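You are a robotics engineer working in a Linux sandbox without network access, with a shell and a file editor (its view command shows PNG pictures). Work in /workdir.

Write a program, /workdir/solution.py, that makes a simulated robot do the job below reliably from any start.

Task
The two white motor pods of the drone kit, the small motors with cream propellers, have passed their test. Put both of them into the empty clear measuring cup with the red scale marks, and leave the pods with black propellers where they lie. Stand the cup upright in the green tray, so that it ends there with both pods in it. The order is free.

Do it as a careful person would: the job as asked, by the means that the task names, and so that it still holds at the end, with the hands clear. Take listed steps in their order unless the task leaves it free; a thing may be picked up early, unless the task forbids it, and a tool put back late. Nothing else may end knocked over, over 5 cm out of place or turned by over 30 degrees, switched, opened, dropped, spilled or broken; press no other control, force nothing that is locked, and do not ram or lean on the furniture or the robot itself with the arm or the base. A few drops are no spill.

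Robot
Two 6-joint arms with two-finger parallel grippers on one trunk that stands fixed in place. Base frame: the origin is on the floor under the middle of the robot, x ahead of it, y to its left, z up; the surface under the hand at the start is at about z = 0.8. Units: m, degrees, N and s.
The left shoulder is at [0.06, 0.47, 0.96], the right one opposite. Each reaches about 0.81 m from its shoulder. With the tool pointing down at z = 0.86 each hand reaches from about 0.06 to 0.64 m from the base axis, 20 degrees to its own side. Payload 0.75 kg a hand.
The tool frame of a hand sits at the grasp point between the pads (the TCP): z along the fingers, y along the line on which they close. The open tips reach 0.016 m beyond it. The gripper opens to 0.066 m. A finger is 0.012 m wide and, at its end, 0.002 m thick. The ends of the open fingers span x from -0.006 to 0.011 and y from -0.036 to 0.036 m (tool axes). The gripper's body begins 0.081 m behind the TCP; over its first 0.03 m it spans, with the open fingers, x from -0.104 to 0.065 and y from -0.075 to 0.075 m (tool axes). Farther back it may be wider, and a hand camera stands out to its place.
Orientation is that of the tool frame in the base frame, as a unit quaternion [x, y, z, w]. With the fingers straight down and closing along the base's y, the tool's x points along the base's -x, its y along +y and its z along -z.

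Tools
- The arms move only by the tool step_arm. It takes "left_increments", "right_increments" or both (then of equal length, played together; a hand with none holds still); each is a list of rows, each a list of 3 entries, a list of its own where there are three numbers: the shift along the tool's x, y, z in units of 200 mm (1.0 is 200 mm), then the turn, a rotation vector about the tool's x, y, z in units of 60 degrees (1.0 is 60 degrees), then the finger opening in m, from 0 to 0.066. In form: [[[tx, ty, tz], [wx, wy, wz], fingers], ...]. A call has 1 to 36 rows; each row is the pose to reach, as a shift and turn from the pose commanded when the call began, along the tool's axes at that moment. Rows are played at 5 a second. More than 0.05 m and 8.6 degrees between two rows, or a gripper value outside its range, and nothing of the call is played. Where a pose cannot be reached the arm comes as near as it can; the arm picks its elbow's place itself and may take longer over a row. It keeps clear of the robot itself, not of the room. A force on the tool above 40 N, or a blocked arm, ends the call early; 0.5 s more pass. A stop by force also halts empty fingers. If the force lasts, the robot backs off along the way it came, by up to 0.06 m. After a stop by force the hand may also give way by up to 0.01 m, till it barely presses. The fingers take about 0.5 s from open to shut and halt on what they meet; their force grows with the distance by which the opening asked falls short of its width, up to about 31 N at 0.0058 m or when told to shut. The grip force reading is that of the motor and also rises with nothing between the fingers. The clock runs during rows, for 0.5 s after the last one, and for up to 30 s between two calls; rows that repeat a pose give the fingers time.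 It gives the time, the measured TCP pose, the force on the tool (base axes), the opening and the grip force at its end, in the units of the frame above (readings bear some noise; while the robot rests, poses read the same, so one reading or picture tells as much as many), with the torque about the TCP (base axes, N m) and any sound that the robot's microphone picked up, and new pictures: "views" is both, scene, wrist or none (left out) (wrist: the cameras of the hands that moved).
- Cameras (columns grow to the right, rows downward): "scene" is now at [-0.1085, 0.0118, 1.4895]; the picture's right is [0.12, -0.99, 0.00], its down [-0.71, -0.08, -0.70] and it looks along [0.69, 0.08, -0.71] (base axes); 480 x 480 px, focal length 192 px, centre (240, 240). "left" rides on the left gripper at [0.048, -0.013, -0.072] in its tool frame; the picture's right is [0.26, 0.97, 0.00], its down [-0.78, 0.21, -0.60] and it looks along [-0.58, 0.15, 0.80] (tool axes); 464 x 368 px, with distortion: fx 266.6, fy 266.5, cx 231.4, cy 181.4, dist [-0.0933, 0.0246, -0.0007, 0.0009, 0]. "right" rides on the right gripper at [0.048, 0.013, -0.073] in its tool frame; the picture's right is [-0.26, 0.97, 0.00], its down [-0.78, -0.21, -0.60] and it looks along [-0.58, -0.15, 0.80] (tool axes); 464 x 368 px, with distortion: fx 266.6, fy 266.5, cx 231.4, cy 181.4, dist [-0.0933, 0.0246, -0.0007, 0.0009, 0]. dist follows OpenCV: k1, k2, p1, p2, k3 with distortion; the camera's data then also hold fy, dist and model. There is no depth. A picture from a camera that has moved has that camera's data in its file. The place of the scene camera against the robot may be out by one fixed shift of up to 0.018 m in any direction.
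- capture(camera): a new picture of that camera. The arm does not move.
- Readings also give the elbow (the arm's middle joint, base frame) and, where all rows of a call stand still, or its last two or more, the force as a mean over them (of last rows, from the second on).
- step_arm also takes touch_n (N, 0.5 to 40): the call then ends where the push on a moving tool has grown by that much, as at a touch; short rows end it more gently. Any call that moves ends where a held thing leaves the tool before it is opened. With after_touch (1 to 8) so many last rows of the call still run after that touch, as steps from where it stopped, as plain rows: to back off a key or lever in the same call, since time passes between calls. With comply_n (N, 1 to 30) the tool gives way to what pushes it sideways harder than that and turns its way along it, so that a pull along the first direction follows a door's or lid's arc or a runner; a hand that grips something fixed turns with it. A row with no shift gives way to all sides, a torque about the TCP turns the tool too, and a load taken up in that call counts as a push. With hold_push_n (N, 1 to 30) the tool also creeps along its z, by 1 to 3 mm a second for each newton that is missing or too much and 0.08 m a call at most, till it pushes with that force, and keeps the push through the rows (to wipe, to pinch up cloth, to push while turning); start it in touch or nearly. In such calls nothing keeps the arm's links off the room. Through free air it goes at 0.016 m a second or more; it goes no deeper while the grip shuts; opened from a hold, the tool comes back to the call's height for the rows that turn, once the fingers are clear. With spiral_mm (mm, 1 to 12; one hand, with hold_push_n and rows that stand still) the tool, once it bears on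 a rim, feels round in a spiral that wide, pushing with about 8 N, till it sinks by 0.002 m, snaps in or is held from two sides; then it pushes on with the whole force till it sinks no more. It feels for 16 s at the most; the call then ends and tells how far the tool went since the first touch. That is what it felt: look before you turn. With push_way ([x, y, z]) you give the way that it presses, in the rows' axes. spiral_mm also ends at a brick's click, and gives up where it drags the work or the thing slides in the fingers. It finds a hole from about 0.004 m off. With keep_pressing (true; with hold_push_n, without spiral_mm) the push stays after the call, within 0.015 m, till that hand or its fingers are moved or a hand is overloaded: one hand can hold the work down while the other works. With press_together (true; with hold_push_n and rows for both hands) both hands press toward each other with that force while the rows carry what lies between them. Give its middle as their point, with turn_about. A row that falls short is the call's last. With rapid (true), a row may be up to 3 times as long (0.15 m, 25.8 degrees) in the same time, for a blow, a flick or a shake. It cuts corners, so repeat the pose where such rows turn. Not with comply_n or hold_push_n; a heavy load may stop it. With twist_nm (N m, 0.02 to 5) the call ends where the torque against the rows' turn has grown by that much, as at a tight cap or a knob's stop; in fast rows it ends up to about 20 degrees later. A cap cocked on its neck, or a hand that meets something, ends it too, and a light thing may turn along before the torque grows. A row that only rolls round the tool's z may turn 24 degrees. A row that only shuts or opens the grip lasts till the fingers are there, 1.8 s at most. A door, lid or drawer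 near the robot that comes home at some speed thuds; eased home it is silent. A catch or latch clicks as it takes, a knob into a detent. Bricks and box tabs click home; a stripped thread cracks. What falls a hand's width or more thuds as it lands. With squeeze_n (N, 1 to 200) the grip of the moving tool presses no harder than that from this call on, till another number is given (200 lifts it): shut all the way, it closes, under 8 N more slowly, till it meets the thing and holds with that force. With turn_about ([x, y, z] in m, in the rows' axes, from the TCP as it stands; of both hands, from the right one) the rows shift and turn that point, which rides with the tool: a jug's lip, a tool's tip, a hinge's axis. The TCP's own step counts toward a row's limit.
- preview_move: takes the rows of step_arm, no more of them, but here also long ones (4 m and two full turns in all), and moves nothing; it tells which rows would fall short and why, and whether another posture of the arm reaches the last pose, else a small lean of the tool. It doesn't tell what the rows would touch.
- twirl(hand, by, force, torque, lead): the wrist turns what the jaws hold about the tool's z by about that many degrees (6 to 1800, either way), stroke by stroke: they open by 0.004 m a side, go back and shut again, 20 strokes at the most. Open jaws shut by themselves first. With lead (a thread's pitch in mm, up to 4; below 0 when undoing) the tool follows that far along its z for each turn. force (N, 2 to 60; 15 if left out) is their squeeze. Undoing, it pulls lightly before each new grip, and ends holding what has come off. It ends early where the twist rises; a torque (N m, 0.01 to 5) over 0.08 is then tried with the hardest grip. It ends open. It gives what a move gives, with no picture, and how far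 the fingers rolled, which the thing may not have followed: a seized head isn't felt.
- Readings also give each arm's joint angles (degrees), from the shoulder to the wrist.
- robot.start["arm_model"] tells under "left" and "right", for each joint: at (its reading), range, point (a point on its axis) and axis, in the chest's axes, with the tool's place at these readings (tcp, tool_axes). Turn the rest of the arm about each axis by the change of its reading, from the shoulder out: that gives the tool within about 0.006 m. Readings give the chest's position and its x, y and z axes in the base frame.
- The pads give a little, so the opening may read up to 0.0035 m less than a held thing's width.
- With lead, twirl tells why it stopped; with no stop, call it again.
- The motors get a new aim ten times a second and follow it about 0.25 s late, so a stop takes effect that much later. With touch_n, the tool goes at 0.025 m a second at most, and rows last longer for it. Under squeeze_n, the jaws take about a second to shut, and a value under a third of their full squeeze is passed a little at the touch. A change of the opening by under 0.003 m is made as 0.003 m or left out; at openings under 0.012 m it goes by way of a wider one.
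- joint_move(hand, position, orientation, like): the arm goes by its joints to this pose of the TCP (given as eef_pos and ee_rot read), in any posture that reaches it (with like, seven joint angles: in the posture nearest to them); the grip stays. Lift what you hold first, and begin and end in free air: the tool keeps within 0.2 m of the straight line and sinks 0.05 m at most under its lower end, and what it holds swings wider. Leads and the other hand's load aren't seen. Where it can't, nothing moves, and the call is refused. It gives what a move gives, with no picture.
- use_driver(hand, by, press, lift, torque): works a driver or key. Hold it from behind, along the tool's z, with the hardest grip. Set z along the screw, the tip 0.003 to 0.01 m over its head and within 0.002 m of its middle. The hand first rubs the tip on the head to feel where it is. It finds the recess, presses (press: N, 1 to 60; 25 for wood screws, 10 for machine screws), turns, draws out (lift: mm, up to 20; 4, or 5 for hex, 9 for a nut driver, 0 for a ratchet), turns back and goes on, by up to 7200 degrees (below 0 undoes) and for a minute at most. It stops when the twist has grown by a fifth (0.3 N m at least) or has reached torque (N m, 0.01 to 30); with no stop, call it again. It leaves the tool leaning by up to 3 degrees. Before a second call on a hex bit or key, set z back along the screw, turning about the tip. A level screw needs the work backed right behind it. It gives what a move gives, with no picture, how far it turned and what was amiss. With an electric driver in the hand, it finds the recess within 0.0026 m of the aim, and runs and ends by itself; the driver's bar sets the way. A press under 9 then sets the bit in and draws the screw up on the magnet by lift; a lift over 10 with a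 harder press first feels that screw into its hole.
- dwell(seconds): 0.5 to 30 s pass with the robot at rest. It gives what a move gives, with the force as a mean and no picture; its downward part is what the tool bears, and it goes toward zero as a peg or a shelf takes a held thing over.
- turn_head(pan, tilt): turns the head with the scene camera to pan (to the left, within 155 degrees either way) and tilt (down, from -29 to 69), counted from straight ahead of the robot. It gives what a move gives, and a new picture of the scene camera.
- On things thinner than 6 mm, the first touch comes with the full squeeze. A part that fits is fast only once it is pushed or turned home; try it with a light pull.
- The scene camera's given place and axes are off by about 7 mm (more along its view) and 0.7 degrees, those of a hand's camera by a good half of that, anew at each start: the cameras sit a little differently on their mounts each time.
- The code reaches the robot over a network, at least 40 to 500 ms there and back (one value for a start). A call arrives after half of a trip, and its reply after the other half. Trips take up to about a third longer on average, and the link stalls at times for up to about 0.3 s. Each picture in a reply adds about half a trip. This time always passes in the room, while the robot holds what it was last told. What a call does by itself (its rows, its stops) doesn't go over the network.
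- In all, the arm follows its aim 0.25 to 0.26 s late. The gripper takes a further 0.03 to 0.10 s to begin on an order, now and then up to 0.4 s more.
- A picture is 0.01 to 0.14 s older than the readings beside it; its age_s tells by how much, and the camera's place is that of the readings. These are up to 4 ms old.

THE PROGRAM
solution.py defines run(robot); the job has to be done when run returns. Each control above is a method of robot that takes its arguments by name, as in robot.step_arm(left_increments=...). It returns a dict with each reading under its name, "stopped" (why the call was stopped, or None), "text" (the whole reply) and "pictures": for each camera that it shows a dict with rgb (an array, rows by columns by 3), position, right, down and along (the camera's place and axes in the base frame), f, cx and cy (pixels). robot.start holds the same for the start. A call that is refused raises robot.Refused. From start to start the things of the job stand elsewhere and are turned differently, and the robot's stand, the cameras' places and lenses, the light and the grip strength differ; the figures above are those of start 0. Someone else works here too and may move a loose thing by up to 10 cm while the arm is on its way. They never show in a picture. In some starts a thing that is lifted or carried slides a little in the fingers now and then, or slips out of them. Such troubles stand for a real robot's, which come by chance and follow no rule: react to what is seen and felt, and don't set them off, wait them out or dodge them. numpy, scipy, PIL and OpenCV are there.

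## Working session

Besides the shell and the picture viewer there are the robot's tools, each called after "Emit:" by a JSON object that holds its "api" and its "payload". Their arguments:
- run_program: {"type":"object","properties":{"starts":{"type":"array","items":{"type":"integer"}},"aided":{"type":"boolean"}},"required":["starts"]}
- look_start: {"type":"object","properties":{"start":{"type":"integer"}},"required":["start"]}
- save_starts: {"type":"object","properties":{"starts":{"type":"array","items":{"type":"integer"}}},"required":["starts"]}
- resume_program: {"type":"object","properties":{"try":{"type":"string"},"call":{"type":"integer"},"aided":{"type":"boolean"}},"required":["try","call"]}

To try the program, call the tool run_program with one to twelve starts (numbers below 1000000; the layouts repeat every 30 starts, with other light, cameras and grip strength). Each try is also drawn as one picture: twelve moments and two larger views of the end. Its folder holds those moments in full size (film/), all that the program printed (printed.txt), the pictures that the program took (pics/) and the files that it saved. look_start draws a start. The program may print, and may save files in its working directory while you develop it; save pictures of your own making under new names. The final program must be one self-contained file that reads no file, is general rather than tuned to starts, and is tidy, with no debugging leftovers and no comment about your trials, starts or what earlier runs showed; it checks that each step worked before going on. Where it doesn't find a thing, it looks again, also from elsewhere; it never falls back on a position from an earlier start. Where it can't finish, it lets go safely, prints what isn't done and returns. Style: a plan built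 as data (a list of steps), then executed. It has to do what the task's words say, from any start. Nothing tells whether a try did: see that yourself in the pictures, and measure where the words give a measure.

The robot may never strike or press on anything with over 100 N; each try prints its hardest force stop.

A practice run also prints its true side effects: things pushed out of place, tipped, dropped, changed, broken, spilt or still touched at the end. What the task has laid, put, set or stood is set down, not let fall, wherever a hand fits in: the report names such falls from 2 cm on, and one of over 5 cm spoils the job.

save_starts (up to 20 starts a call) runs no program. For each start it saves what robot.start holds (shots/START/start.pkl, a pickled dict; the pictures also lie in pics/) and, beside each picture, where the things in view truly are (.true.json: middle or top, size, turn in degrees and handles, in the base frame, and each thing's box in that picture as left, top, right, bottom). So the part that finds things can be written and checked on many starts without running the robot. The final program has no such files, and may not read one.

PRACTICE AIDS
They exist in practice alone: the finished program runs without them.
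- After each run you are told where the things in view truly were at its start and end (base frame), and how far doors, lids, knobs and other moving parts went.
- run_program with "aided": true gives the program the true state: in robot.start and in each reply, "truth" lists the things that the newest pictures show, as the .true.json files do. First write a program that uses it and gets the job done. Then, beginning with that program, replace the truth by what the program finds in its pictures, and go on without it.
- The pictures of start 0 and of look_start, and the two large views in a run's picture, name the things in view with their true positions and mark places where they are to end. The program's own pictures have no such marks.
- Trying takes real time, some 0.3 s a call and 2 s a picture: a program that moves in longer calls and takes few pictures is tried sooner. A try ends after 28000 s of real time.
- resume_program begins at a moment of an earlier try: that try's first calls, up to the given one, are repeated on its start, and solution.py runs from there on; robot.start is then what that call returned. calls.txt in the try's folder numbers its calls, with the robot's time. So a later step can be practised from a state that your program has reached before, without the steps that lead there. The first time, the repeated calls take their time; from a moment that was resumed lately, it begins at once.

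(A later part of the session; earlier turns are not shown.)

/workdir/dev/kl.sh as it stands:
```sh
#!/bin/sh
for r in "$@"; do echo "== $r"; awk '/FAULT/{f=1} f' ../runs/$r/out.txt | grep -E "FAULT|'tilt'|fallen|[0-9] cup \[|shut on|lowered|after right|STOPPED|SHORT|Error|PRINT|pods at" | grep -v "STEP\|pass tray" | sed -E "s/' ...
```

```bash
cd /workdir; wc -l src/*; cat src/h_job.py
```

```text
   120 src/a_geometry.py
   273 src/b_cameras.py
   209 src/c_arms.py
    40 src/c_hand.py
   170 src/d_cup.py
   329 src/e_pods.py
    93 src/f_bench.py
   243 src/g_plans.py
   599 src/h_job.py
  2076 total


# ---------------------------------------------------------------- the job

SURVEY = np.array([[20, 12, 85, 0, 53, -150], [35, -10, 110, 0, 70, -50], [50, -15, 118, 0, 65, 60],
                   [60, -18, 119, 0, 48, 150], [55, -3, 104, 0, 49, 150], [75, 19, 79, 0, 42, 150],
                   [62, 19, 79, 0, 42, 150], [48, 19, 79, 0, 42, 150], [32, 19, 79, 0, 42, 150]], float)
CLEAR_CUP, LEAST_CUP, LEAST_EXPECTED_CUP, LEAST_TRAY = 0.5, 0.34, 0.25, 0.55
LIKELY_FALLEN, LEAST_FALLEN = 0.36, 0.48
LEAST_PINCH, LEAST_CUP_GRIP = 0.001, 0.04
IN_PASSING, AT_A_GLANCE = 1, 2


def note(*values):
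    pass


def spot_under(pod):
    return np.r_[pod.at(POD_MIDDLE)[:2], TABLE + 0.02]


class Job:
    """What is known of the bench, and the actions that the plan is made of. None stands for: to be looked at."""

    def __init__(self, robot):
        self.arm, self.other_arm = Arm(robot, "left"), Arm(robot, "right")
        self.setbacks, self.overview, self.surveys, self.overview_searched = 0, None, 0, False
        self.cup, self.cup_hint, self.cup_doubt, self.cup_misses = None, None, 0, 0
        self.fallen = None
        self.tray, self.tray_hint, self.tray_doubt = None, None, False
        self.loose, self.contents, self.unseen, self.pod_hints = [], [], [], []
        self.held, self.poised, self.taken_at = None, False, None
        self.carry, self.cup_width = None, None
        self.withdrawn = False

    # What holds at present

    def arm_suits(self):
        return self.setbacks < 2

    def arm_aside(self):
        return self.other_arm.q[0] < 8

    def surveyed(self):
        return self.overview is not None

    def cup_known(self):
        return self.cup is not None or self.fallen is not None

    def cup_upright(self):
        return self.fallen is None

    def pods_known(self):
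        return sum(pod.white for pod in self.loose + self.contents) + (self.held is not None) >= 2

    def is_in(self, pod):
        middles = pod.at(np.array([POD_MIDDLE, POD_BALANCE])) - self.cup.place
        return middles[:, 2].max() < CUP_HEIGHT - 0.002 and np.hypot(*middles[:, :2].T).max() < CUP_FOOT

    def loaded(self, count):
        return sum(pod.white and self.is_in(pod) for pod in self.contents) >= count

    def picked(self, count):
        return self.held is not None or self.loaded(count)

    def brought(self, count):
        return self.poised or self.loaded(count)

    def tray_known(self):
        return self.tray is not None

    def cup_stood(self):
        """A cup that is moved out of the tray while a pod is on its way gets that pod first."""
        return self.tray.spare(self.cup.place) > -0.003 or self.held is not None

    def cup_taken(self):
        return self.carry is not None or self.cup_stood()

    # Looking

    def visit(self, postures):
        """A picture from each of these postures."""
        views = []
        for q in postures:
            self.arm.travel(q)
            views.append(self.arm.hide_load(self.arm.look(learn=True)))
        self.arm.eye.calibrate()
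        return views

    def get_clear(self):
        self.arm.rise()
        if self.held is None:
            self.arm.opening = WIDE_OPEN

    def look_around(self, target, distance, slant, count):
        self.get_clear()
        return self.visit(self.arm.tour(target, distance, slant, count))

    def change_hands(self):
        """Leave the rest to the other arm, whose camera has to see everything for itself."""
        self.withdraw()
        self.arm, self.other_arm, self.setbacks, self.withdrawn = self.other_arm, self.arm, 0, False
        self.overview = self.cup = self.fallen = self.tray = None
        self.pod_hints, self.loose = self.pod_hints + [spot_under(pod) for pod in self.loose if pod.white], []

    def make_room(self):
        self.other_arm.travel(np.r_[5.0, self.other_arm.q[1:]])

    def survey(self):
        self.get_clear()
        postures = SURVEY + (0, -9, 6)[self.surveys % 3] * np.eye(6)[0]
        self.overview = self.visit(postures[:4]) + self.visit(postures[4:])
        self.surveys, self.overview_searched = self.surveys + 1, False

    def near_bench(self, ahead):
        """The middle of the working arm's part of the bench, this far ahead."""
        return np.array([ahead, -0.1 * MIRROR[self.arm.side]])

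    def floor_at(self, place):
        return TABLE + TRAY_FLOOR * (self.tray_hint is not None and self.tray_hint.spare(place) > -0.01)

    def shift_cup(self, place):
        """Take the cup, and the pods with it, to be at this place now."""
        for pod in self.contents + self.unseen:
            pod.place = pod.place + place - self.cup_hint
        if self.cup_hint is not None and np.linalg.norm(place - self.cup_hint) > 0.004:
            self.cup_doubt, self.tray = 0, None
        self.cup_hint = place

    def inspect_cup(self):
        if self.cup_hint is None or self.cup_misses:
            sighted = locate_cup(self.overview, self.near_bench(0.4), 0.32)
            if self.cup_hint is None or sighted.score > CLEAR_CUP:
                self.shift_cup(sighted.place)
        near, floor = self.cup_hint, self.floor_at(self.cup_hint)
        distance, slant = ((0.2, 45), (0.16, 55), (0.24, 35))[self.cup_misses % 3]
        views = self.look_around(near + 0.05 * UP, distance, slant, 5)
        cup, lately = locate_cup(views, near, 0.13, floor), locate_cup(views[-2:], near, 0.13, floor)
        note("cup", cup.place, cup.score, "lately", lately.place, lately.score)
        if lately.score > CLEAR_CUP and np.linalg.norm(lately.place - cup.place) > 0.004:
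            cup, views = lately, None
        elif cup.score < CLEAR_CUP and self.contents + self.unseen:
            cup = self.cup_by_contents(views, near, floor) or cup
        if cup.score < (CLEAR_CUP if self.cup_doubt else LEAST_CUP) and self.find_fallen_cup(views, near):
            raise Trouble("the cup has fallen over")
        if cup.score < (LEAST_CUP if np.linalg.norm(cup.place - near) > 0.006 else LEAST_EXPECTED_CUP):
            self.cup_misses, self.overview = self.cup_misses + 1, None
            raise Trouble("the cup is not to be seen")
        self.cup_misses = 0
        self.shift_cup(cup.place)
        if views is None or np.linalg.norm(cup.place - near) > 0.04:
            raise Trouble("the cup has been moved")
        if self.contents + self.unseen:
            self.find_contents(views, cup)
        self.cup = cup

    def cup_by_contents(self, views, near, floor):
        """Against some backgrounds the cup hardly shows, but the pods that it holds aloft do."""
        expected = self.contents + self.unseen
        pods = recognise_pods(views, expected)
        if pods:
            shifts = [min((pod.place - other.place for other in expected), key=np.linalg.norm) for pod in pods]
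            cup = locate_cup(views, near + np.mean(shifts, 0), 0.003, floor)
        else:
            pods = detect_pods(views, near, 0.12, (0.05, 0.13), [], len(expected))
            middles = [pod.at(POD_MIDDLE) for pod in pods if pod.at(POD_MIDDLE)[2] > TABLE + 0.045]
            cup = locate_cup(views, np.mean(middles, 0), 0.012, floor) if middles else None
        note("cup by pods", cup and cup.place, cup and cup.score, pods)
        return cup and Cup(cup.place, CLEAR_CUP)

    def find_fallen_cup(self, views, near):
        """Whether the cup lies on its side near this place. What it held is then to be looked for."""
        cup = locate_fallen_cup(self.overview, near, 0.3) if self.cup_misses % 2 else locate_fallen_cup(views, near, 0.16)
        note("fallen?", cup.middle, cup.axes[:, 2], cup.score)
        if cup.score < LIKELY_FALLEN:
            return False
        cup = locate_fallen_cup(self.look_around(cup.middle, 0.2, 40, 5), cup.middle, 0.03)
        note("fallen", cup.middle, cup.axes[:, 2], cup.score)
        if cup.score < LEAST_FALLEN:
            return False
        if self.contents:
            self.pod_hints = [np.r_[(cup.place + CUP_HEIGHT * cup.axes[:, 2])[:2], TABLE + 0.02]]
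        self.fallen, self.contents, self.unseen = cup, [], self.unseen + self.contents
        self.shift_cup(np.r_[cup.middle[:2], TABLE])
        return True

    def find_contents(self, views, cup):
        expected = self.contents + self.unseen
        for distance in (0.16, 0.2, None):
            found = pods_in_cup(views, cup, expected)
            note("contents", found)
            if len(found) == len(expected) or distance is None:
                break
            views = views + self.look_around(cup.place + 0.075 * UP, distance, 55, 4)
        expected.sort(key=lambda pod: min((np.linalg.norm(pod.place - other.place) for other in found), default=0))
        self.contents, self.unseen = found, expected[len(found):]
        if self.unseen:
            self.pod_hints.append(np.r_[cup.place[:2], TABLE + 0.02])

    def find_pods(self):
        if not self.pod_hints and self.overview_searched:
            self.overview, self.cup, self.setbacks = None, None, self.setbacks + 1
            raise Trouble("a white pod is not to be seen")
        if not self.pod_hints:
            self.pod_hints = likely_pod_spots(self.overview, self.near_bench(0.5), 0.36)[:3]
            self.overview_searched = True
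        spot, views = self.pod_hints.pop(0), []
        for distance in (0.21, 0.26):
            views += self.look_around(spot, distance, 50, 6)
            away = [pod for pod in self.loose if np.abs(pod.at(POD_MIDDLE) - spot)[:2].max() > 0.1]
            found = recognise_pods(views, [pod for pod in self.loose if pod not in away])
            found += detect_pods(views, spot, 0.12, ON_THE_BENCH, self.contents + found)
            note("pods at", spot, found)
            self.loose = found + [pod for pod in away if not any(pod.overlaps(other) for other in found)]
            if self.pods_known():
                self.pod_hints, self.unseen = [], []
                return

    def find_tray(self):
        near = self.tray_hint or locate_tray(self.overview, np.array([0.4, 0.0]), 0.32)
        tray = locate_tray(self.look_around(near.place + 0.05 * UP, 0.24, 40, 3), near.place, 0.13)
        note("tray", tray.place, tray.yaw, tray.score)
        if tray.score < LEAST_TRAY:
            self.tray_hint = self.overview = None
            raise Trouble("the green tray is not to be seen")
        self.tray_doubt &= bool(np.linalg.norm(tray.place - near.place) < 0.008)
        self.tray = self.tray_hint = tray

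    def confirm_cup(self, view, care):
        """Check that the cup stands where it stood. A doubt calls for a better look, which settles its like."""
        evidence = self.cup.shows(self.arm.hide_load(view).hide(balls_of(self.contents)))
        note("confirm", evidence, care)
        if evidence < 0.66 and care > self.cup_doubt:
            self.cup, self.cup_doubt = self.cup if care == IN_PASSING else None, care
            raise Trouble("the cup may have been moved")

    def glance_at_cup(self, bound_for):
        """Look at the cup from near the posture that the arm is bound for, without holding a pod high over it."""
        self.get_clear()
        q, _, strain = self.arm.outlooks(self.cup.place + 0.04 * UP, 0.19, 50)
        if self.held is not None:
            places, axes = self.arm.eye.tool_pose(q)
            aside = np.linalg.norm((places + axes @ self.held.at(POD_BALANCE) - self.cup.place)[:, :2], axis=1)
            strain = strain + 15 * np.maximum(0.07 - aside, 0)
        self.arm.travel(q[np.argmin(strain + 0.01 * np.abs(q - bound_for).max(1))], 0.025)
        return self.arm.look()

    # The pods

    def obstacles(self, apart=()):
        things = self.loose + self.contents + [self.cup, self.tray_hint]
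        return balls_of(thing for thing in things if thing is not None and thing not in apart)

    def lose_track(self, pod):
        """Forget where a pod lies, so that it is looked for again."""
        if pod in self.contents:
            self.cup = None
        else:
            self.loose.remove(pod)
            self.pod_hints = [spot_under(pod)]

    def pick_pod(self):
        """Take a pod that has not gone right into the cup, else the nearest white one that can be taken."""
        if all(self.is_in(pod) for pod in self.contents):
            pods = sorted((pod for pod in self.loose if pod.white), key=lambda pod: pod.place[0])
        else:
            pods = [max(self.contents, key=lambda pod: pod.at(POD_MIDDLE)[2])]
        for planner, action in ((plan_pinch, self.pinch_pod), (plan_turn_over, self.turn_pod_over)):
            for least_gap in (0.0005, -0.003):
                for pod in pods:
                    if poses := planner(self.arm, pod, self.obstacles([pod]), least_gap):
                        return action(pod, poses)
            self.setbacks += 1
        self.lose_track(pods[0])
        raise Trouble("no way to take hold of a pod")

    def take_pod(self, pod, pose, opening, squeeze, widths):
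        """Shut the fingers on a pod and check that they hold it; gives the pod in the tool frame."""
        arm, (place, axes) = self.arm, pose
        ready = place - STAND_OFF * axes[:, 2]
        arm.rise()
        arm.opening = opening
        arm.travel(arm.eye.joints_for(ready + 0.06 * UP, axes))
        arm.slide((ready, axes))
        arm.settle((ready, axes), 0.0025)
        view, tips = arm.look(), place + TIP * axes[:, 2]
        again = pod.copy().fit([view], (3, 2, 1), pod.keep_near(0.002))
        shift = np.cross(again.at((tips - pod.place) @ pod.axes) - tips, unit(tips - view.place))
        note("ready", again, "shift", np.linalg.norm(shift), again.shows([view], *again.parts()))
        if again.score < 0.12 or np.linalg.norm(shift) > 0.005:
            self.lose_track(pod)
            raise Trouble("a pod has been moved")
        arm.slide((place - 0.008 * axes[:, 2], axes), 0.005)
        arm.slide(pose, 0.004)
        arm.settle(pose)
        arm.grip(0.0, 8, squeeze_n=squeeze)
        note("shut", arm.width)
        if not widths[0] < arm.width < widths[1]:
            arm.let_go(opening)
            arm.slide((ready, axes), 0.005)
            self.lose_track(pod)
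            raise Trouble("the fingers missed a pod")
        (self.contents if pod in self.contents else self.loose).remove(pod)
        self.taken_at = arm.pose
        return pod.carried(undone(arm.pose))

    def lift_pod(self, pod):
        place, axes = self.taken_at
        self.arm.load = pod.balls()
        self.arm.slide((place + 0.045 * plan_lift(pod.carried(self.taken_at), self.obstacles()), axes), 0.005)
        self.arm.rise()

    def pinch_pod(self, pod, pose):
        pod = self.take_pod(pod, pose, PINCH_OPENING, 200, (0.0012, 0.006))
        self.held, self.arm.least_width, self.setbacks = Pinched(pod), LEAST_PINCH, 0
        self.lift_pod(pod)
        self.follow_held(self.arm.look())

    def turn_pod_over(self, pod, poses):
        pod = self.take_pod(pod, poses[0], BODY_OPENING, 12, (0.005, 0.014))
        self.lift_pod(pod)
        self.lay_pod_down(pod, poses[1], BODY_OPENING)

    def follow_held(self, view):
        """See how the pod now sits in the fingers, and tell how far it has slid."""
        before = self.held.copy()
        self.held.follow(self.arm.eye.from_tool(view))
        self.arm.load = self.held.balls()
        note("held", self.held.carried(self.arm.pose), "was", before.carried(self.arm.pose), self.held.score, self.arm.width)
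        return np.linalg.norm(self.arm.load - before.balls(), axis=1).max()

    def held_shows(self):
        """Whether the latest look found the pod in the fingers; if they read shut, it has to show twice as well."""
        return self.held.score > LEAST_HELD * (1 if self.arm.width > LEAST_PINCH else 2)

    def release_planner(self):
        return Release(self.arm, self.held, self.cup, self.contents, self.obstacles([self.cup] + self.contents))

    def above_cup(self, place, axes):
        """The pose straight above this one at which the held pod clears the cup and what is in it."""
        top = balls_of([self.cup] + self.contents)[:, 2].max() - TABLE
        return place + (top + 0.012 - self.arm.load_height(place, axes)) * UP, axes

    def bring_pod(self):
        place, axes = self.release_planner().anywhere()
        view = self.glance_at_cup(self.arm.eye.joints_for(*self.above_cup(place, axes)))
        slid = self.follow_held(view)
        if not self.held_shows():
            raise Slipped("the pod does not show in the fingers")
        self.confirm_cup(view, AT_A_GLANCE)
        if slid > 0.003:
            place, axes = self.release_planner().anywhere()
        place, axes = self.above_cup(place, axes)
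        self.arm.travel(self.arm.eye.joints_for(place + 0.02 * UP, axes), 0.025)
        self.arm.slide((place, axes))
        self.poised = True

    def check_pod_and_cup(self):
        view = self.arm.look()
        slid = self.follow_held(view)
        self.confirm_cup(view, IN_PASSING)
        return slid

    def put_pod(self):
        arm, self.poised = self.arm, False
        self.check_pod_and_cup()
        place, axes = self.release_planner().near(arm.pose[1], 4)
        arm.slide(self.above_cup(place, axes))
        arm.settle(self.above_cup(place, axes), 0.0025)
        for above in (0.03, 0.012):
            arm.slide((place + above * UP, axes), 0.005)
        if self.check_pod_and_cup() > 0.003:
            arm.slide(self.above_cup(place, axes))
            self.poised = True
            raise Trouble("the pod has slid in the fingers")
        arm.slide((place + 0.001 * UP, axes), 0.003)
        arm.settle((place + 0.001 * UP, axes), tries=3)
        note("release", self.held.carried(arm.pose))
        self.contents.append(self.held.carried(arm.pose))
        self.held, self.cup, self.cup_doubt = None, None, 0
        self.leave_pod((place, axes), RELEASE_OPENING)

    def leave_pod(self, pose, opening):
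        self.arm.let_go(opening)
        self.arm.slide((pose[0] - 0.025 * pose[1][:, 2], pose[1]), 0.004)
        self.arm.slide((pose[0] - 0.04 * pose[1][:, 2] + 0.07 * UP, pose[1]), 0.015)

    def expect_below(self, pod):
        """This pod (in the tool frame) leaves the fingers: look for it on the bench, and in the cup if that is near."""
        pod, self.held = pod.carried(self.arm.pose), None
        self.pod_hints = [spot_under(pod)]
        if np.linalg.norm((pod.at(POD_MIDDLE) - self.cup_hint)[:2]) < 0.08:
            self.unseen, self.cup = self.unseen + [pod], None

    def lay_pod_down(self, pod, pose, opening):
        self.arm.least_width = None
        self.arm.rise()
        self.arm.travel(self.arm.eye.joints_for(pose[0] + 0.07 * UP, pose[1]), 0.025)
        self.arm.slide(pose, 0.005)
        self.expect_below(pod)
        self.leave_pod(pose, opening)

    def put_pod_back(self):
        self.lay_pod_down(self.held, (self.taken_at[0] + 0.012 * UP, self.taken_at[1]), RELEASE_OPENING)

    # The cup

    def take_cup(self):
        arm = self.arm
        goal, obstacles = self.tray.place + TRAY_FLOOR * UP, self.obstacles([self.cup] + self.contents)
        (place, axes), end = plan_carry(arm, self.cup, goal, self.contents, obstacles, self.tray.balls())
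        self.confirm_cup(self.glance_at_cup(self.posture_over((place, axes))), AT_A_GLANCE)
        self.come_up_to((place, axes))
        self.confirm_cup(arm.look(), IN_PASSING)
        self.grip_cup((place, axes))
        self.carry, self.taken_at = end, (place, axes)

    def right_cup(self):
        """Take the fallen cup, turn it upright in the air, and stand it in the tray or else where it lay."""
        arm, cup, goals = self.arm, self.fallen, [self.tray.place + TRAY_FLOOR * UP]
        if self.held is not None:
            self.put_pod_back()
        if self.tray.spare(cup.middle) < -0.06:
            goals.append(self.cup_hint)
        for goal in goals:
            if poses := plan_righting(arm, cup, goal, self.obstacles()):
                break
        else:
            self.setbacks += 1
            raise Trouble("no way to take hold of the fallen cup")
        (start, end), self.fallen = poses, None
        self.get_clear()
        self.come_up_to(start)
        self.grip_cup(start)
        self.shift_cup(goal)
        self.cup, self.carry, self.taken_at = Cup(goal, cup.score), end, end
        arm.load = np.c_[(cup.balls()[:, :3] - start[0]) @ start[1], cup.balls()[:, 3]]
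        arm.rise(0.06)
        arm.travel(arm.eye.joints_for(end[0] + 0.07 * UP, end[1]), 0.02)
        self.put_back()

    def posture_over(self, grasp):
        """The joint readings from which the hand comes down to a grasp of the cup."""
        return self.arm.eye.joints_for(grasp[0] - 0.06 * grasp[1][:, 2] + 0.07 * UP, grasp[1])

    def come_up_to(self, grasp):
        ready = grasp[0] - 0.06 * grasp[1][:, 2], grasp[1]
        self.arm.travel(self.posture_over(grasp))
        self.arm.slide(ready)
        self.arm.settle(ready, 0.0025)

    def grip_cup(self, grasp):
        arm, (place, axes) = self.arm, grasp
        arm.slide((place - 0.02 * axes[:, 2], axes), 0.006)
        arm.slide((place, axes), 0.005)
        arm.settle((place, axes))
        arm.grip(0.0, 9, squeeze_n=25)
        note("shut on cup", arm.width, arm.squeeze)
        if not 0.046 < arm.width < 0.06:
            self.cup = None
            self.leave_cup()
            raise Trouble("the fingers missed the cup")
        arm.least_width, self.cup_width = LEAST_CUP_GRIP, arm.width

    def carried_pods(self, pose):
        """The pods in the held cup when the tool has this pose."""
        return [pod.carried(undone(self.taken_at)).carried(pose) for pod in self.contents]

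    def expect_cup_at(self, pose):
        """The held cup leaves the fingers with the tool at this pose: have it and the tray looked at again."""
        self.contents = self.carried_pods(pose)
        self.cup_hint = pose[0] + pose[1] @ ((self.cup.place - self.taken_at[0]) @ self.taken_at[1])
        self.cup, self.cup_doubt, self.tray, self.carry = None, 0, None, None

    def leave_cup(self):
        place, axes = self.arm.pose
        self.arm.let_go(WIDE_OPEN)
        self.arm.slide((place - 0.06 * axes[:, 2], axes), 0.006)
        self.arm.rise()

    def cup_sunk(self):
        """How far the held cup has slid down, going by how far its taper has pushed the fingers apart."""
        return max(self.arm.width - self.cup_width, 0.0) / 2 * CUP_HEIGHT / (CUP_RIM - CUP_FOOT)

    def carry_cup_over(self, pose):
        """Carry the cup at a height that clears the tray's wall, and check that height shortly before the end."""
        arm, height = self.arm, self.taken_at[0][2] + CUP_LIFT
        way = np.linalg.norm((pose[0] - arm.pose[0])[:2])
        for place, axes in zip(*between(arm.pose, pose, [1 - 0.11 / way, 1.0] if way > 0.15 else [1.0])):
            for _ in range(3):
                if arm.pose[0][2] < height + self.cup_sunk() - 0.006:
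                    arm.slide((np.r_[arm.pose[0][:2], height + self.cup_sunk()], arm.pose[1]), 0.006)
            over = np.r_[place[:2], height + self.cup_sunk()], axes
            arm.slide(over, 0.012)
        arm.settle(over, 0.003, 2)

    def lower_cup(self, pose):
        """Bring the cup down to where it stands with the tool at this pose; tell how far it has stayed above that."""
        for above, step in ((0.008, 0.005), (-0.001, 0.003)):
            self.arm.slide((pose[0] + (above + self.cup_sunk()) * UP, pose[1]), step, free=False)
        note("lowered", self.arm.pose[0][2] - pose[0][2], "sunk", self.cup_sunk())
        return self.arm.pose[0][2] - pose[0][2] - self.cup_sunk()

    def release_cup(self, pose):
        self.expect_cup_at(pose)
        self.leave_cup()

    def stand_cup_in_tray(self):
        self.carry_cup_over(self.carry)
        evidence = self.tray.shows(self.arm.look().hide(balls_of(self.carried_pods(self.arm.pose))))
        note("tray below", evidence)
        if evidence < 0.55 and not self.tray_doubt:
            self.tray_doubt = True
            self.put_back()
            raise Trouble("the tray may have been moved")
        if self.lower_cup(self.carry) > 0.6 * TRAY_HEIGHT:
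            self.put_back()
            raise Trouble("the cup has not come down to the tray's floor")
        self.release_cup(self.carry)

    # Ending, and mishaps

    def withdraw(self):
        self.arm.rise()
        self.arm.travel(SURVEY[0] * [1, 1, 1, 1, 1, 0])
        self.withdrawn = True

    def put_back(self):
        """Set down whatever the hand holds where it was taken."""
        if self.carry is not None:
            self.carry_cup_over(self.taken_at)
            self.lower_cup(self.taken_at)
            self.release_cup(self.taken_at)
        elif self.held is not None:
            self.put_pod_back()

    def recover(self):
        """Take stock when the load may have slipped out. A pod can hang on although the fingers read shut."""
        arm, (place, axes) = self.arm, self.arm.pose
        if self.carry is not None:
            self.release_cup((np.r_[place[:2], self.taken_at[0][2]], axes))
        elif self.held is not None:
            self.follow_held(arm.look())
            if not self.held_shows() and arm.width > LEAST_PINCH:
                self.put_pod_back()
            elif not self.held_shows():
                self.expect_below(self.held)
                arm.let_go(RELEASE_OPENING)

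    def attempt(self, purpose, action):
        """Do an action; if it fails, say why and leave things so that the plan can go on."""
        try:
            action(self)
        except self.arm.robot.Refused as refusal:
            print(f"Trying to {purpose}: a move was refused ({refusal}).")
            self.arm.adrift = True
        except (ArithmeticError, LookupError, ValueError, cv2.error) as error:
            print(f"Trying to {purpose}: what was seen could not be worked out ({error!r}).")
        except Trouble as trouble:
            print(f"Trying to {purpose}: {trouble}.")
            if isinstance(trouble, Slipped):
                self.attempt("take stock", Job.recover)


# Each step: what it is for, how to tell that this holds, what to do otherwise, and how often that may be tried.
PLAN = [
    ("choose an arm that can reach the pods", Job.arm_suits, Job.change_hands, 3),
    ("move the idle arm aside", Job.arm_aside, Job.make_room, 8),
    ("look over the bench", Job.surveyed, Job.survey, 10),
    ("find the cup and see what is in it", Job.cup_known, Job.inspect_cup, 40),
    ("find the green tray", Job.tray_known, Job.find_tray, 14),
    ("stand the cup up again if it has fallen over", Job.cup_upright, Job.right_cup, 8),
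    ("take hold of the cup", Job.cup_taken, Job.take_cup, 12),
    ("stand the cup in the tray", Job.cup_stood, Job.stand_cup_in_tray, 8),
    ("find both white pods", Job.pods_known, Job.find_pods, 16),
    ("pick up a white pod", lambda job: job.picked(1), Job.pick_pod, 10),
    ("bring it over the cup", lambda job: job.brought(1), Job.bring_pod, 20),
    ("put it into the cup", lambda job: job.loaded(1), Job.put_pod, 20),
    ("pick up the other white pod", lambda job: job.picked(2), Job.pick_pod, 12),
    ("bring that one over the cup", lambda job: job.brought(2), Job.bring_pod, 24),
    ("put it into the cup as well", lambda job: job.loaded(2), Job.put_pod, 24),
    ("take the hand away", lambda job: job.withdrawn, Job.withdraw, 3),
]


def run(robot):
    """Do the first step of the plan whose result does not hold, again and again, till all of them hold."""
    job, tries = Job(robot), [0] * len(PLAN)
    while (number := next((n for n, step in enumerate(PLAN) if not step[1](job)), None)) is not None:
        purpose, _, action, most = PLAN[number]
        if tries[number] == most:
            job.attempt("put down what is held", Job.put_back)
            job.attempt("take the hand away", Job.withdraw)
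            print(f"Not done: could not {purpose}, nor do the steps after that.")
            return
        tries[number] += 1
        note("STEP", purpose)
        job.attempt(purpose, action)
    print("Both white pods are in the cup, and the cup stands in the tray.")
```

```bash
cd /workdir; cat src/d_cup.py; cat dev/lyd.py; cat dev/final.py; N=60 dev/kl.sh 057_start506
```

```text
# ---------------------------------------------------------------- the cup

CUP_HEIGHT, CUP_FOOT, CUP_RIM, CUP_WALL = 0.08, 0.0238, 0.029, 0.001


def cup_radius(height):
    return CUP_FOOT + (CUP_RIM - CUP_FOOT) * height / CUP_HEIGHT


class Cup:
    """The middle of the cup's foot, how well it showed there, and its axes (z points from foot to rim)."""

    def __init__(self, place, score, axes=np.eye(3)):
        self.place, self.score, self.axes = place, score, axes

    @property
    def middle(self):
        return self.place + CUP_HEIGHT / 2 * self.axes[:, 2]

    def balls(self):
        height, angle = every(np.linspace(0.004, CUP_HEIGHT - 0.001, 9), np.radians(np.arange(0, 360, 12)))
        radius = cup_radius(height) - 0.001
        return np.c_[self.place + np.c_[radius * np.cos(angle), radius * np.sin(angle), height] @ self.axes.T,
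                     np.full(len(height), 0.001)]

    def shows(self, view):
        """How well one view shows edges, of any kind, close to the cup's; 1 if too little of it is in view to tell."""
        spots = table_grid(self.place, 0.003, 0.0004, self.place[2]).reshape(-1, 3)
        step, seen = Outline(view, spots, 0.0).near_edges(96, 0.074)
        stretches = (faint(step, 0.05, 0.9) * seen).reshape(len(spots), -1, 24).mean(2)
        share = np.abs(stretches).mean(1) / np.maximum(seen.mean(1), 0.1)
        return float(share.max()) if seen.mean(1).min() > 0.1 else 1.0


@lru_cache(16)
def bright_and_red(view):
    """Two measures of each pixel, on a log scale: its brightest channel and its red one."""
    rgb = view.rgb.astype(np.float32)
    return cv2.GaussianBlur(np.log(np.dstack([rgb.max(-1), rgb[..., 0]]) + 10), (0, 0), 0.7)


def faint(contrast, least, most):
    """Near 1 for the contrast that a clear wall makes, near 0 for much less or much more."""
    return np.tanh(contrast / least) / (1 + (contrast / most) ** 4)


class Outline:
    """The edges that cups with their feet at these spots would have in a view: their contrast, and where they show."""

    def __init__(self, view, feet, reach, axes=np.eye(3)):
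        self.view, self.feet, self.axes = view, feet, axes
        x, y, rise = ((view.place - feet) @ axes).T[..., None]
        apart = np.hypot(x, y)
        self.facing = np.arctan2(y, x)
        self.graze = np.arccos(np.minimum(cup_radius(rise) / np.maximum(apart, 1e-6), 1.0))
        self.margin = np.maximum(reach, 1.3 * np.hypot(apart, rise - 0.04) / view.focal[0])

    def tones(self, height, angle, radius):
        """Tones at some sets of points, and where all of the sets are in sight."""
        local = np.stack(np.broadcast_arrays(radius * np.cos(angle), radius * np.sin(angle), height), -1)
        uv = self.view.project(self.feet[:, None] + local @ self.axes.T)
        return sample(bright_and_red(self.view), uv), self.view.sees(uv).all(0)

    def across(self, height, angle, margins):
        """Tones at so many margins outside the wall."""
        return self.tones(height, angle, cup_radius(height) + np.multiply.outer(margins, self.margin))

    def near_edges(self, count, top, with_foot=True):
        """It is darker inside the two sides and the near part of the foot."""
        side, foot = np.linspace(0.006, top, count), np.linspace(-0.85, 0.85, count * with_foot)
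        angle = self.facing + self.graze * np.r_[np.ones(count), -np.ones(count), foot]
        (outside, inside), seen = self.across(np.r_[side, side, 0 * foot], angle, [1.0, -1.0])
        return (outside - inside)[..., 0], seen & (self.graze > 0.7)

    def pale_sides(self, count):
        """Between the sides of a fallen cup the bench has less colour than beside them."""
        side, height = every([-1, 1], np.linspace(0.008, 0.072, count))
        radius = cup_radius(height) + np.array([0.004, -0.01])[:, None, None]
        (outside, inside), seen = self.tones(height, self.facing + self.graze * side, radius)
        return np.diff(inside - outside)[..., 0], seen & (self.graze > 0.7)

    def pale_ends(self, count):
        """So it has between the upper arcs of its foot and rim."""
        end, angle = every([-1, 1], np.pi + np.linspace(-0.8, 0.8, count))
        height = CUP_HEIGHT * (end > 0)
        beside = np.multiply.outer([1.5, -1.5], self.margin * end)
        (outside, inside), seen = self.tones(height + beside, angle, cup_radius(height))
        return np.diff(inside - outside)[..., 0], seen

    def far_arc(self, count):
        return self.facing + np.pi + (np.pi - self.graze) * np.linspace(-0.85, 0.85, count)

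    def far_foot(self, count):
        """The bottom, seen through the wall, is paler than what lies behind it."""
        (outside, inside), seen = self.across(0.001, self.far_arc(count), [1.3, -1.3])
        return (inside - outside)[..., 1], seen

    def far_rim(self, count):
        """The rim is a pale line."""
        (outside, rim, inside), seen = self.across(CUP_HEIGHT, self.far_arc(count), [1.6, 0.0, -1.6])
        return (rim - (outside + inside) / 2)[..., 1], seen


def edge_score(edges, count):
    """How much of these edges shows; each comes with the range of contrast that suits it."""
    shown, share = 0.0, 0.0
    for (contrast, seen), least, most in edges:
        shown, share = shown + (faint(contrast, least, most) * seen).sum(1), share + seen.sum(1)
    return shown / (share + 1.5 * count)


def cup_score(views, spots, floor, reach, count):
    outlines = (Outline(view, np.c_[spots, np.full(len(spots), floor)], reach) for view in views)
    return edge_score((edge for outline in outlines for edge in ((outline.near_edges(count, 0.064), 0.07, 0.55),
                                                                 (outline.far_foot(count), 0.07, 0.55),
                                                                 (outline.far_rim(count), 0.042, 0.3))), count)


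def refine_cup(views, spot, floor):
    for step in (0.001, 0.0003):
        spots = table_grid(spot, 3 * step, step)[..., :2].reshape(-1, 2)
        score = cup_score(views, spots, floor, 0.0, 20)
        weight = np.maximum(score - score.max() + 0.03, 0)
        spot = weight @ spots / weight.sum()
    return Cup(np.r_[spot, floor], float(score.max()))


def locate_cup(views, near, half, floor=TABLE):
    """The best place for the cup within a square."""
    spots = table_grid(near, half, 0.003)[..., :2]
    score = cup_score(views, spots.reshape(-1, 2), floor, 0.002, 6).reshape(spots.shape[:2])
    peaks = score == ndimage.maximum_filter(score, 3)
    return max((refine_cup(views, spot, floor) for spot in spots[peaks][np.argsort(-score[peaks])[:8]]),
               key=lambda cup: cup.score)


def fallen_score(views, feet, axes, reach, count):
    """How well cups show that lie with their feet at these spots. Fine edges count only in a search without reach."""
    outlines = [Outline(view, feet, reach, axes) for view in views]
    cues = [[(outline.pale_sides(count), 0.1, 0.45) for outline in outlines],
            [(outline.pale_ends(count), 0.06, 0.45) for outline in outlines]]
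    if reach < 0.003:
        cues.append([(outline.near_edges(count, 0.072, False), 0.07, 0.55) for outline in outlines])
    return np.prod([np.maximum(edge_score(cue, count), 0) for cue in cues], 0) ** (1 / len(cues))


def best_fallen(views, near, half, step, slants, reach, count):
    """For each heading and tilt the likeliest cup that rests so on the bench, with its middle within a square."""
    for heading, tilt in zip(*slants):
        axes = turn(2, heading) @ turn(1, tilt)
        along, down = CUP_HEIGHT / 2 * axes[:, 2], -axes[2, 0]
        height = TABLE + max(CUP_FOOT * down + along[2], CUP_RIM * down - along[2])
        feet = table_grid(near, half, step, height).reshape(-1, 3) - along
        score = fallen_score(views, feet, axes, reach, count)
        yield Cup(feet[score.argmax()], float(score.max()), axes), heading, tilt


def locate_fallen_cup(views, near, half):
    """The best pose within a square for a cup that lies on its side or leans on something."""
    def score(found):
        return found[0].score

    found = list(best_fallen(views, near, half, 0.006, every(np.arange(0, 360, 15), [86, 66, 46]), 0.004, 3))
    for keep, step, degrees, reach in ((10, 0.002, 6, 0.002), (3, 0.001, 3, 0), (2, 0.001, 2, 0), (1, 0.0005, 1, 0)):
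        around = degrees * np.array([-1, 0, 1])
        found = [max(best_fallen(views, cup.middle, 3 * step, step, every(heading + around, tilt + around), reach, 12),
                     key=score) for cup, heading, tilt in sorted(found, key=score)[-keep:]]
    return found[0][0]
from mod import *
import os
def sets_of(run):
    """(views, near, note values, true cup) for every cup inspection of a debug run"""
    L=pickle.load(open(f'../runs/{run}/log.pkl','rb')); Y=pickle.load(open(f'../runs/{run}/eye.pkl','rb')); st=pickle.load(open(f'../runs/{run}/start.pkl','rb'))
    eyes={s:Eye(s,st) for s in ('left','right')}; out=[]; last=None; hint=None
    calls=[i+1 for i,e in enumerate(L) if e[0]=='capture' and 'scene' not in e[1]['pictures']]
    for n,v in Y['notes']:
        if v[0] not in ('cup','fallen'): continue
        ns=[c for c in calls if c<=n][-5:]
        if not all(c in Y['poses'] for c in ns): continue
        views=[]; true=None
        for c in ns:
            (side,p),=L[c-1][1]['pictures'].items(); w=eyes[side].add(p,0.066,False); w.place,w.axes=Y['poses'][c]; views.append(w)
            true=next((t for t in L[c-1][1].get('truth',[]) if t['name']=='measuring cup'),true)
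        A=np.array([np.eye(3)-np.outer(w.axes[:,2],w.axes[:,2]) for w in views])
        S=[unit(w.axes@[0,-.1,1]) for w in views]; A=np.array([np.eye(3)-np.outer(s,s) for s in S])
        near=np.linalg.solve(A.sum(0),sum(a@w.place for a,w in zip(A,views)))
        out.append(dict(run=run,n=n,kind=v[0],score=v[2] if v[0]=='cup' else v[3],near=near,true=true,views=[{k:w.__dict__[k] for k in ('rgb','focal','centre','dist','place','axes','free')} for w in views]))
    return out
def mk(ds):
    V=[]
    for d in ds:
        v=View.__new__(View); v.__dict__.update(d); V.append(v)
    return V
if __name__=='__main__':
    runs=[os.path.basename(r) for p in sys.argv[2:] for r in sorted(glob.glob(f'../runs/{p}_start*'))]
    D=[s for r in runs for s in sets_of(r)]
    D=[s for s in D if s['true'] and (s['true'].get('tilt',0)>20 or s['score']<0.5)]
    pickle.dump(D,open(sys.argv[1],'wb'))
    for s in D: print(s['run'],s['n'],s['kind'],round(s['score'],2),s['near'][:2].round(2),s['true']['centre'],s['true'].get('tilt'))
import glob,re,ast,builtins
s=''.join(open(f).read() for f in sorted(glob.glob('/workdir/src/[a-y]_*.py')))
s=s.replace('def note(*values):\n    pass\n\n\n','')
s=re.sub(r'(?m)^ +note\(.*\)\n','',s)
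assert 'note(' not in s
open('/workdir/solution.py','w').write(s)
t=ast.parse(s)
print(len(s.splitlines()),'lines; longest',max(map(len,s.splitlines())))
loads={n.id for n in ast.walk(t) if isinstance(n,ast.Name) and isinstance(n.ctx,ast.Load)}|{n.attr for n in ast.walk(t) if isinstance(n,ast.Attribute) and isinstance(n.ctx,ast.Load)}
for n in ast.walk(t):
    if isinstance(n,(ast.FunctionDef,ast.ClassDef)) and n.name not in loads and not n.name.startswith('__'): print('unused def',n.name)
    if isinstance(n,ast.Attribute) and isinstance(n.ctx,ast.Store) and n.attr not in loads: print('unused attr',n.attr,n.lineno)
    if isinstance(n,(ast.Import,ast.ImportFrom)):
        for a in n.names:
            if (a.asname or a.name) not in loads: print('unused import',a.name)
    if isinstance(n,ast.FunctionDef):
        used={m.id for m in ast.walk(n) if isinstance(m,ast.Name) and isinstance(m.ctx,ast.Load)}
        for m in ast.walk(n):
            if isinstance(m,ast.Name) and isinstance(m.ctx,ast.Store) and m.id not in used and m.id!='_': print('unused local',n.name,m.id)
        for a in n.args.args:
            if a.arg not in used and a.arg!='self': print('unused arg',n.name,a.arg)
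for n in t.body:
    if isinstance(n,ast.Assign):
        for m in ast.walk(n):
            if isinstance(m,ast.Name) and isinstance(m.ctx,ast.Store) and m.id not in loads: print('unused global',m.id)
== 057_start506
awk: fatal: cannot open file `../runs/057_start506/out.txt' for reading: No such file or directory
```

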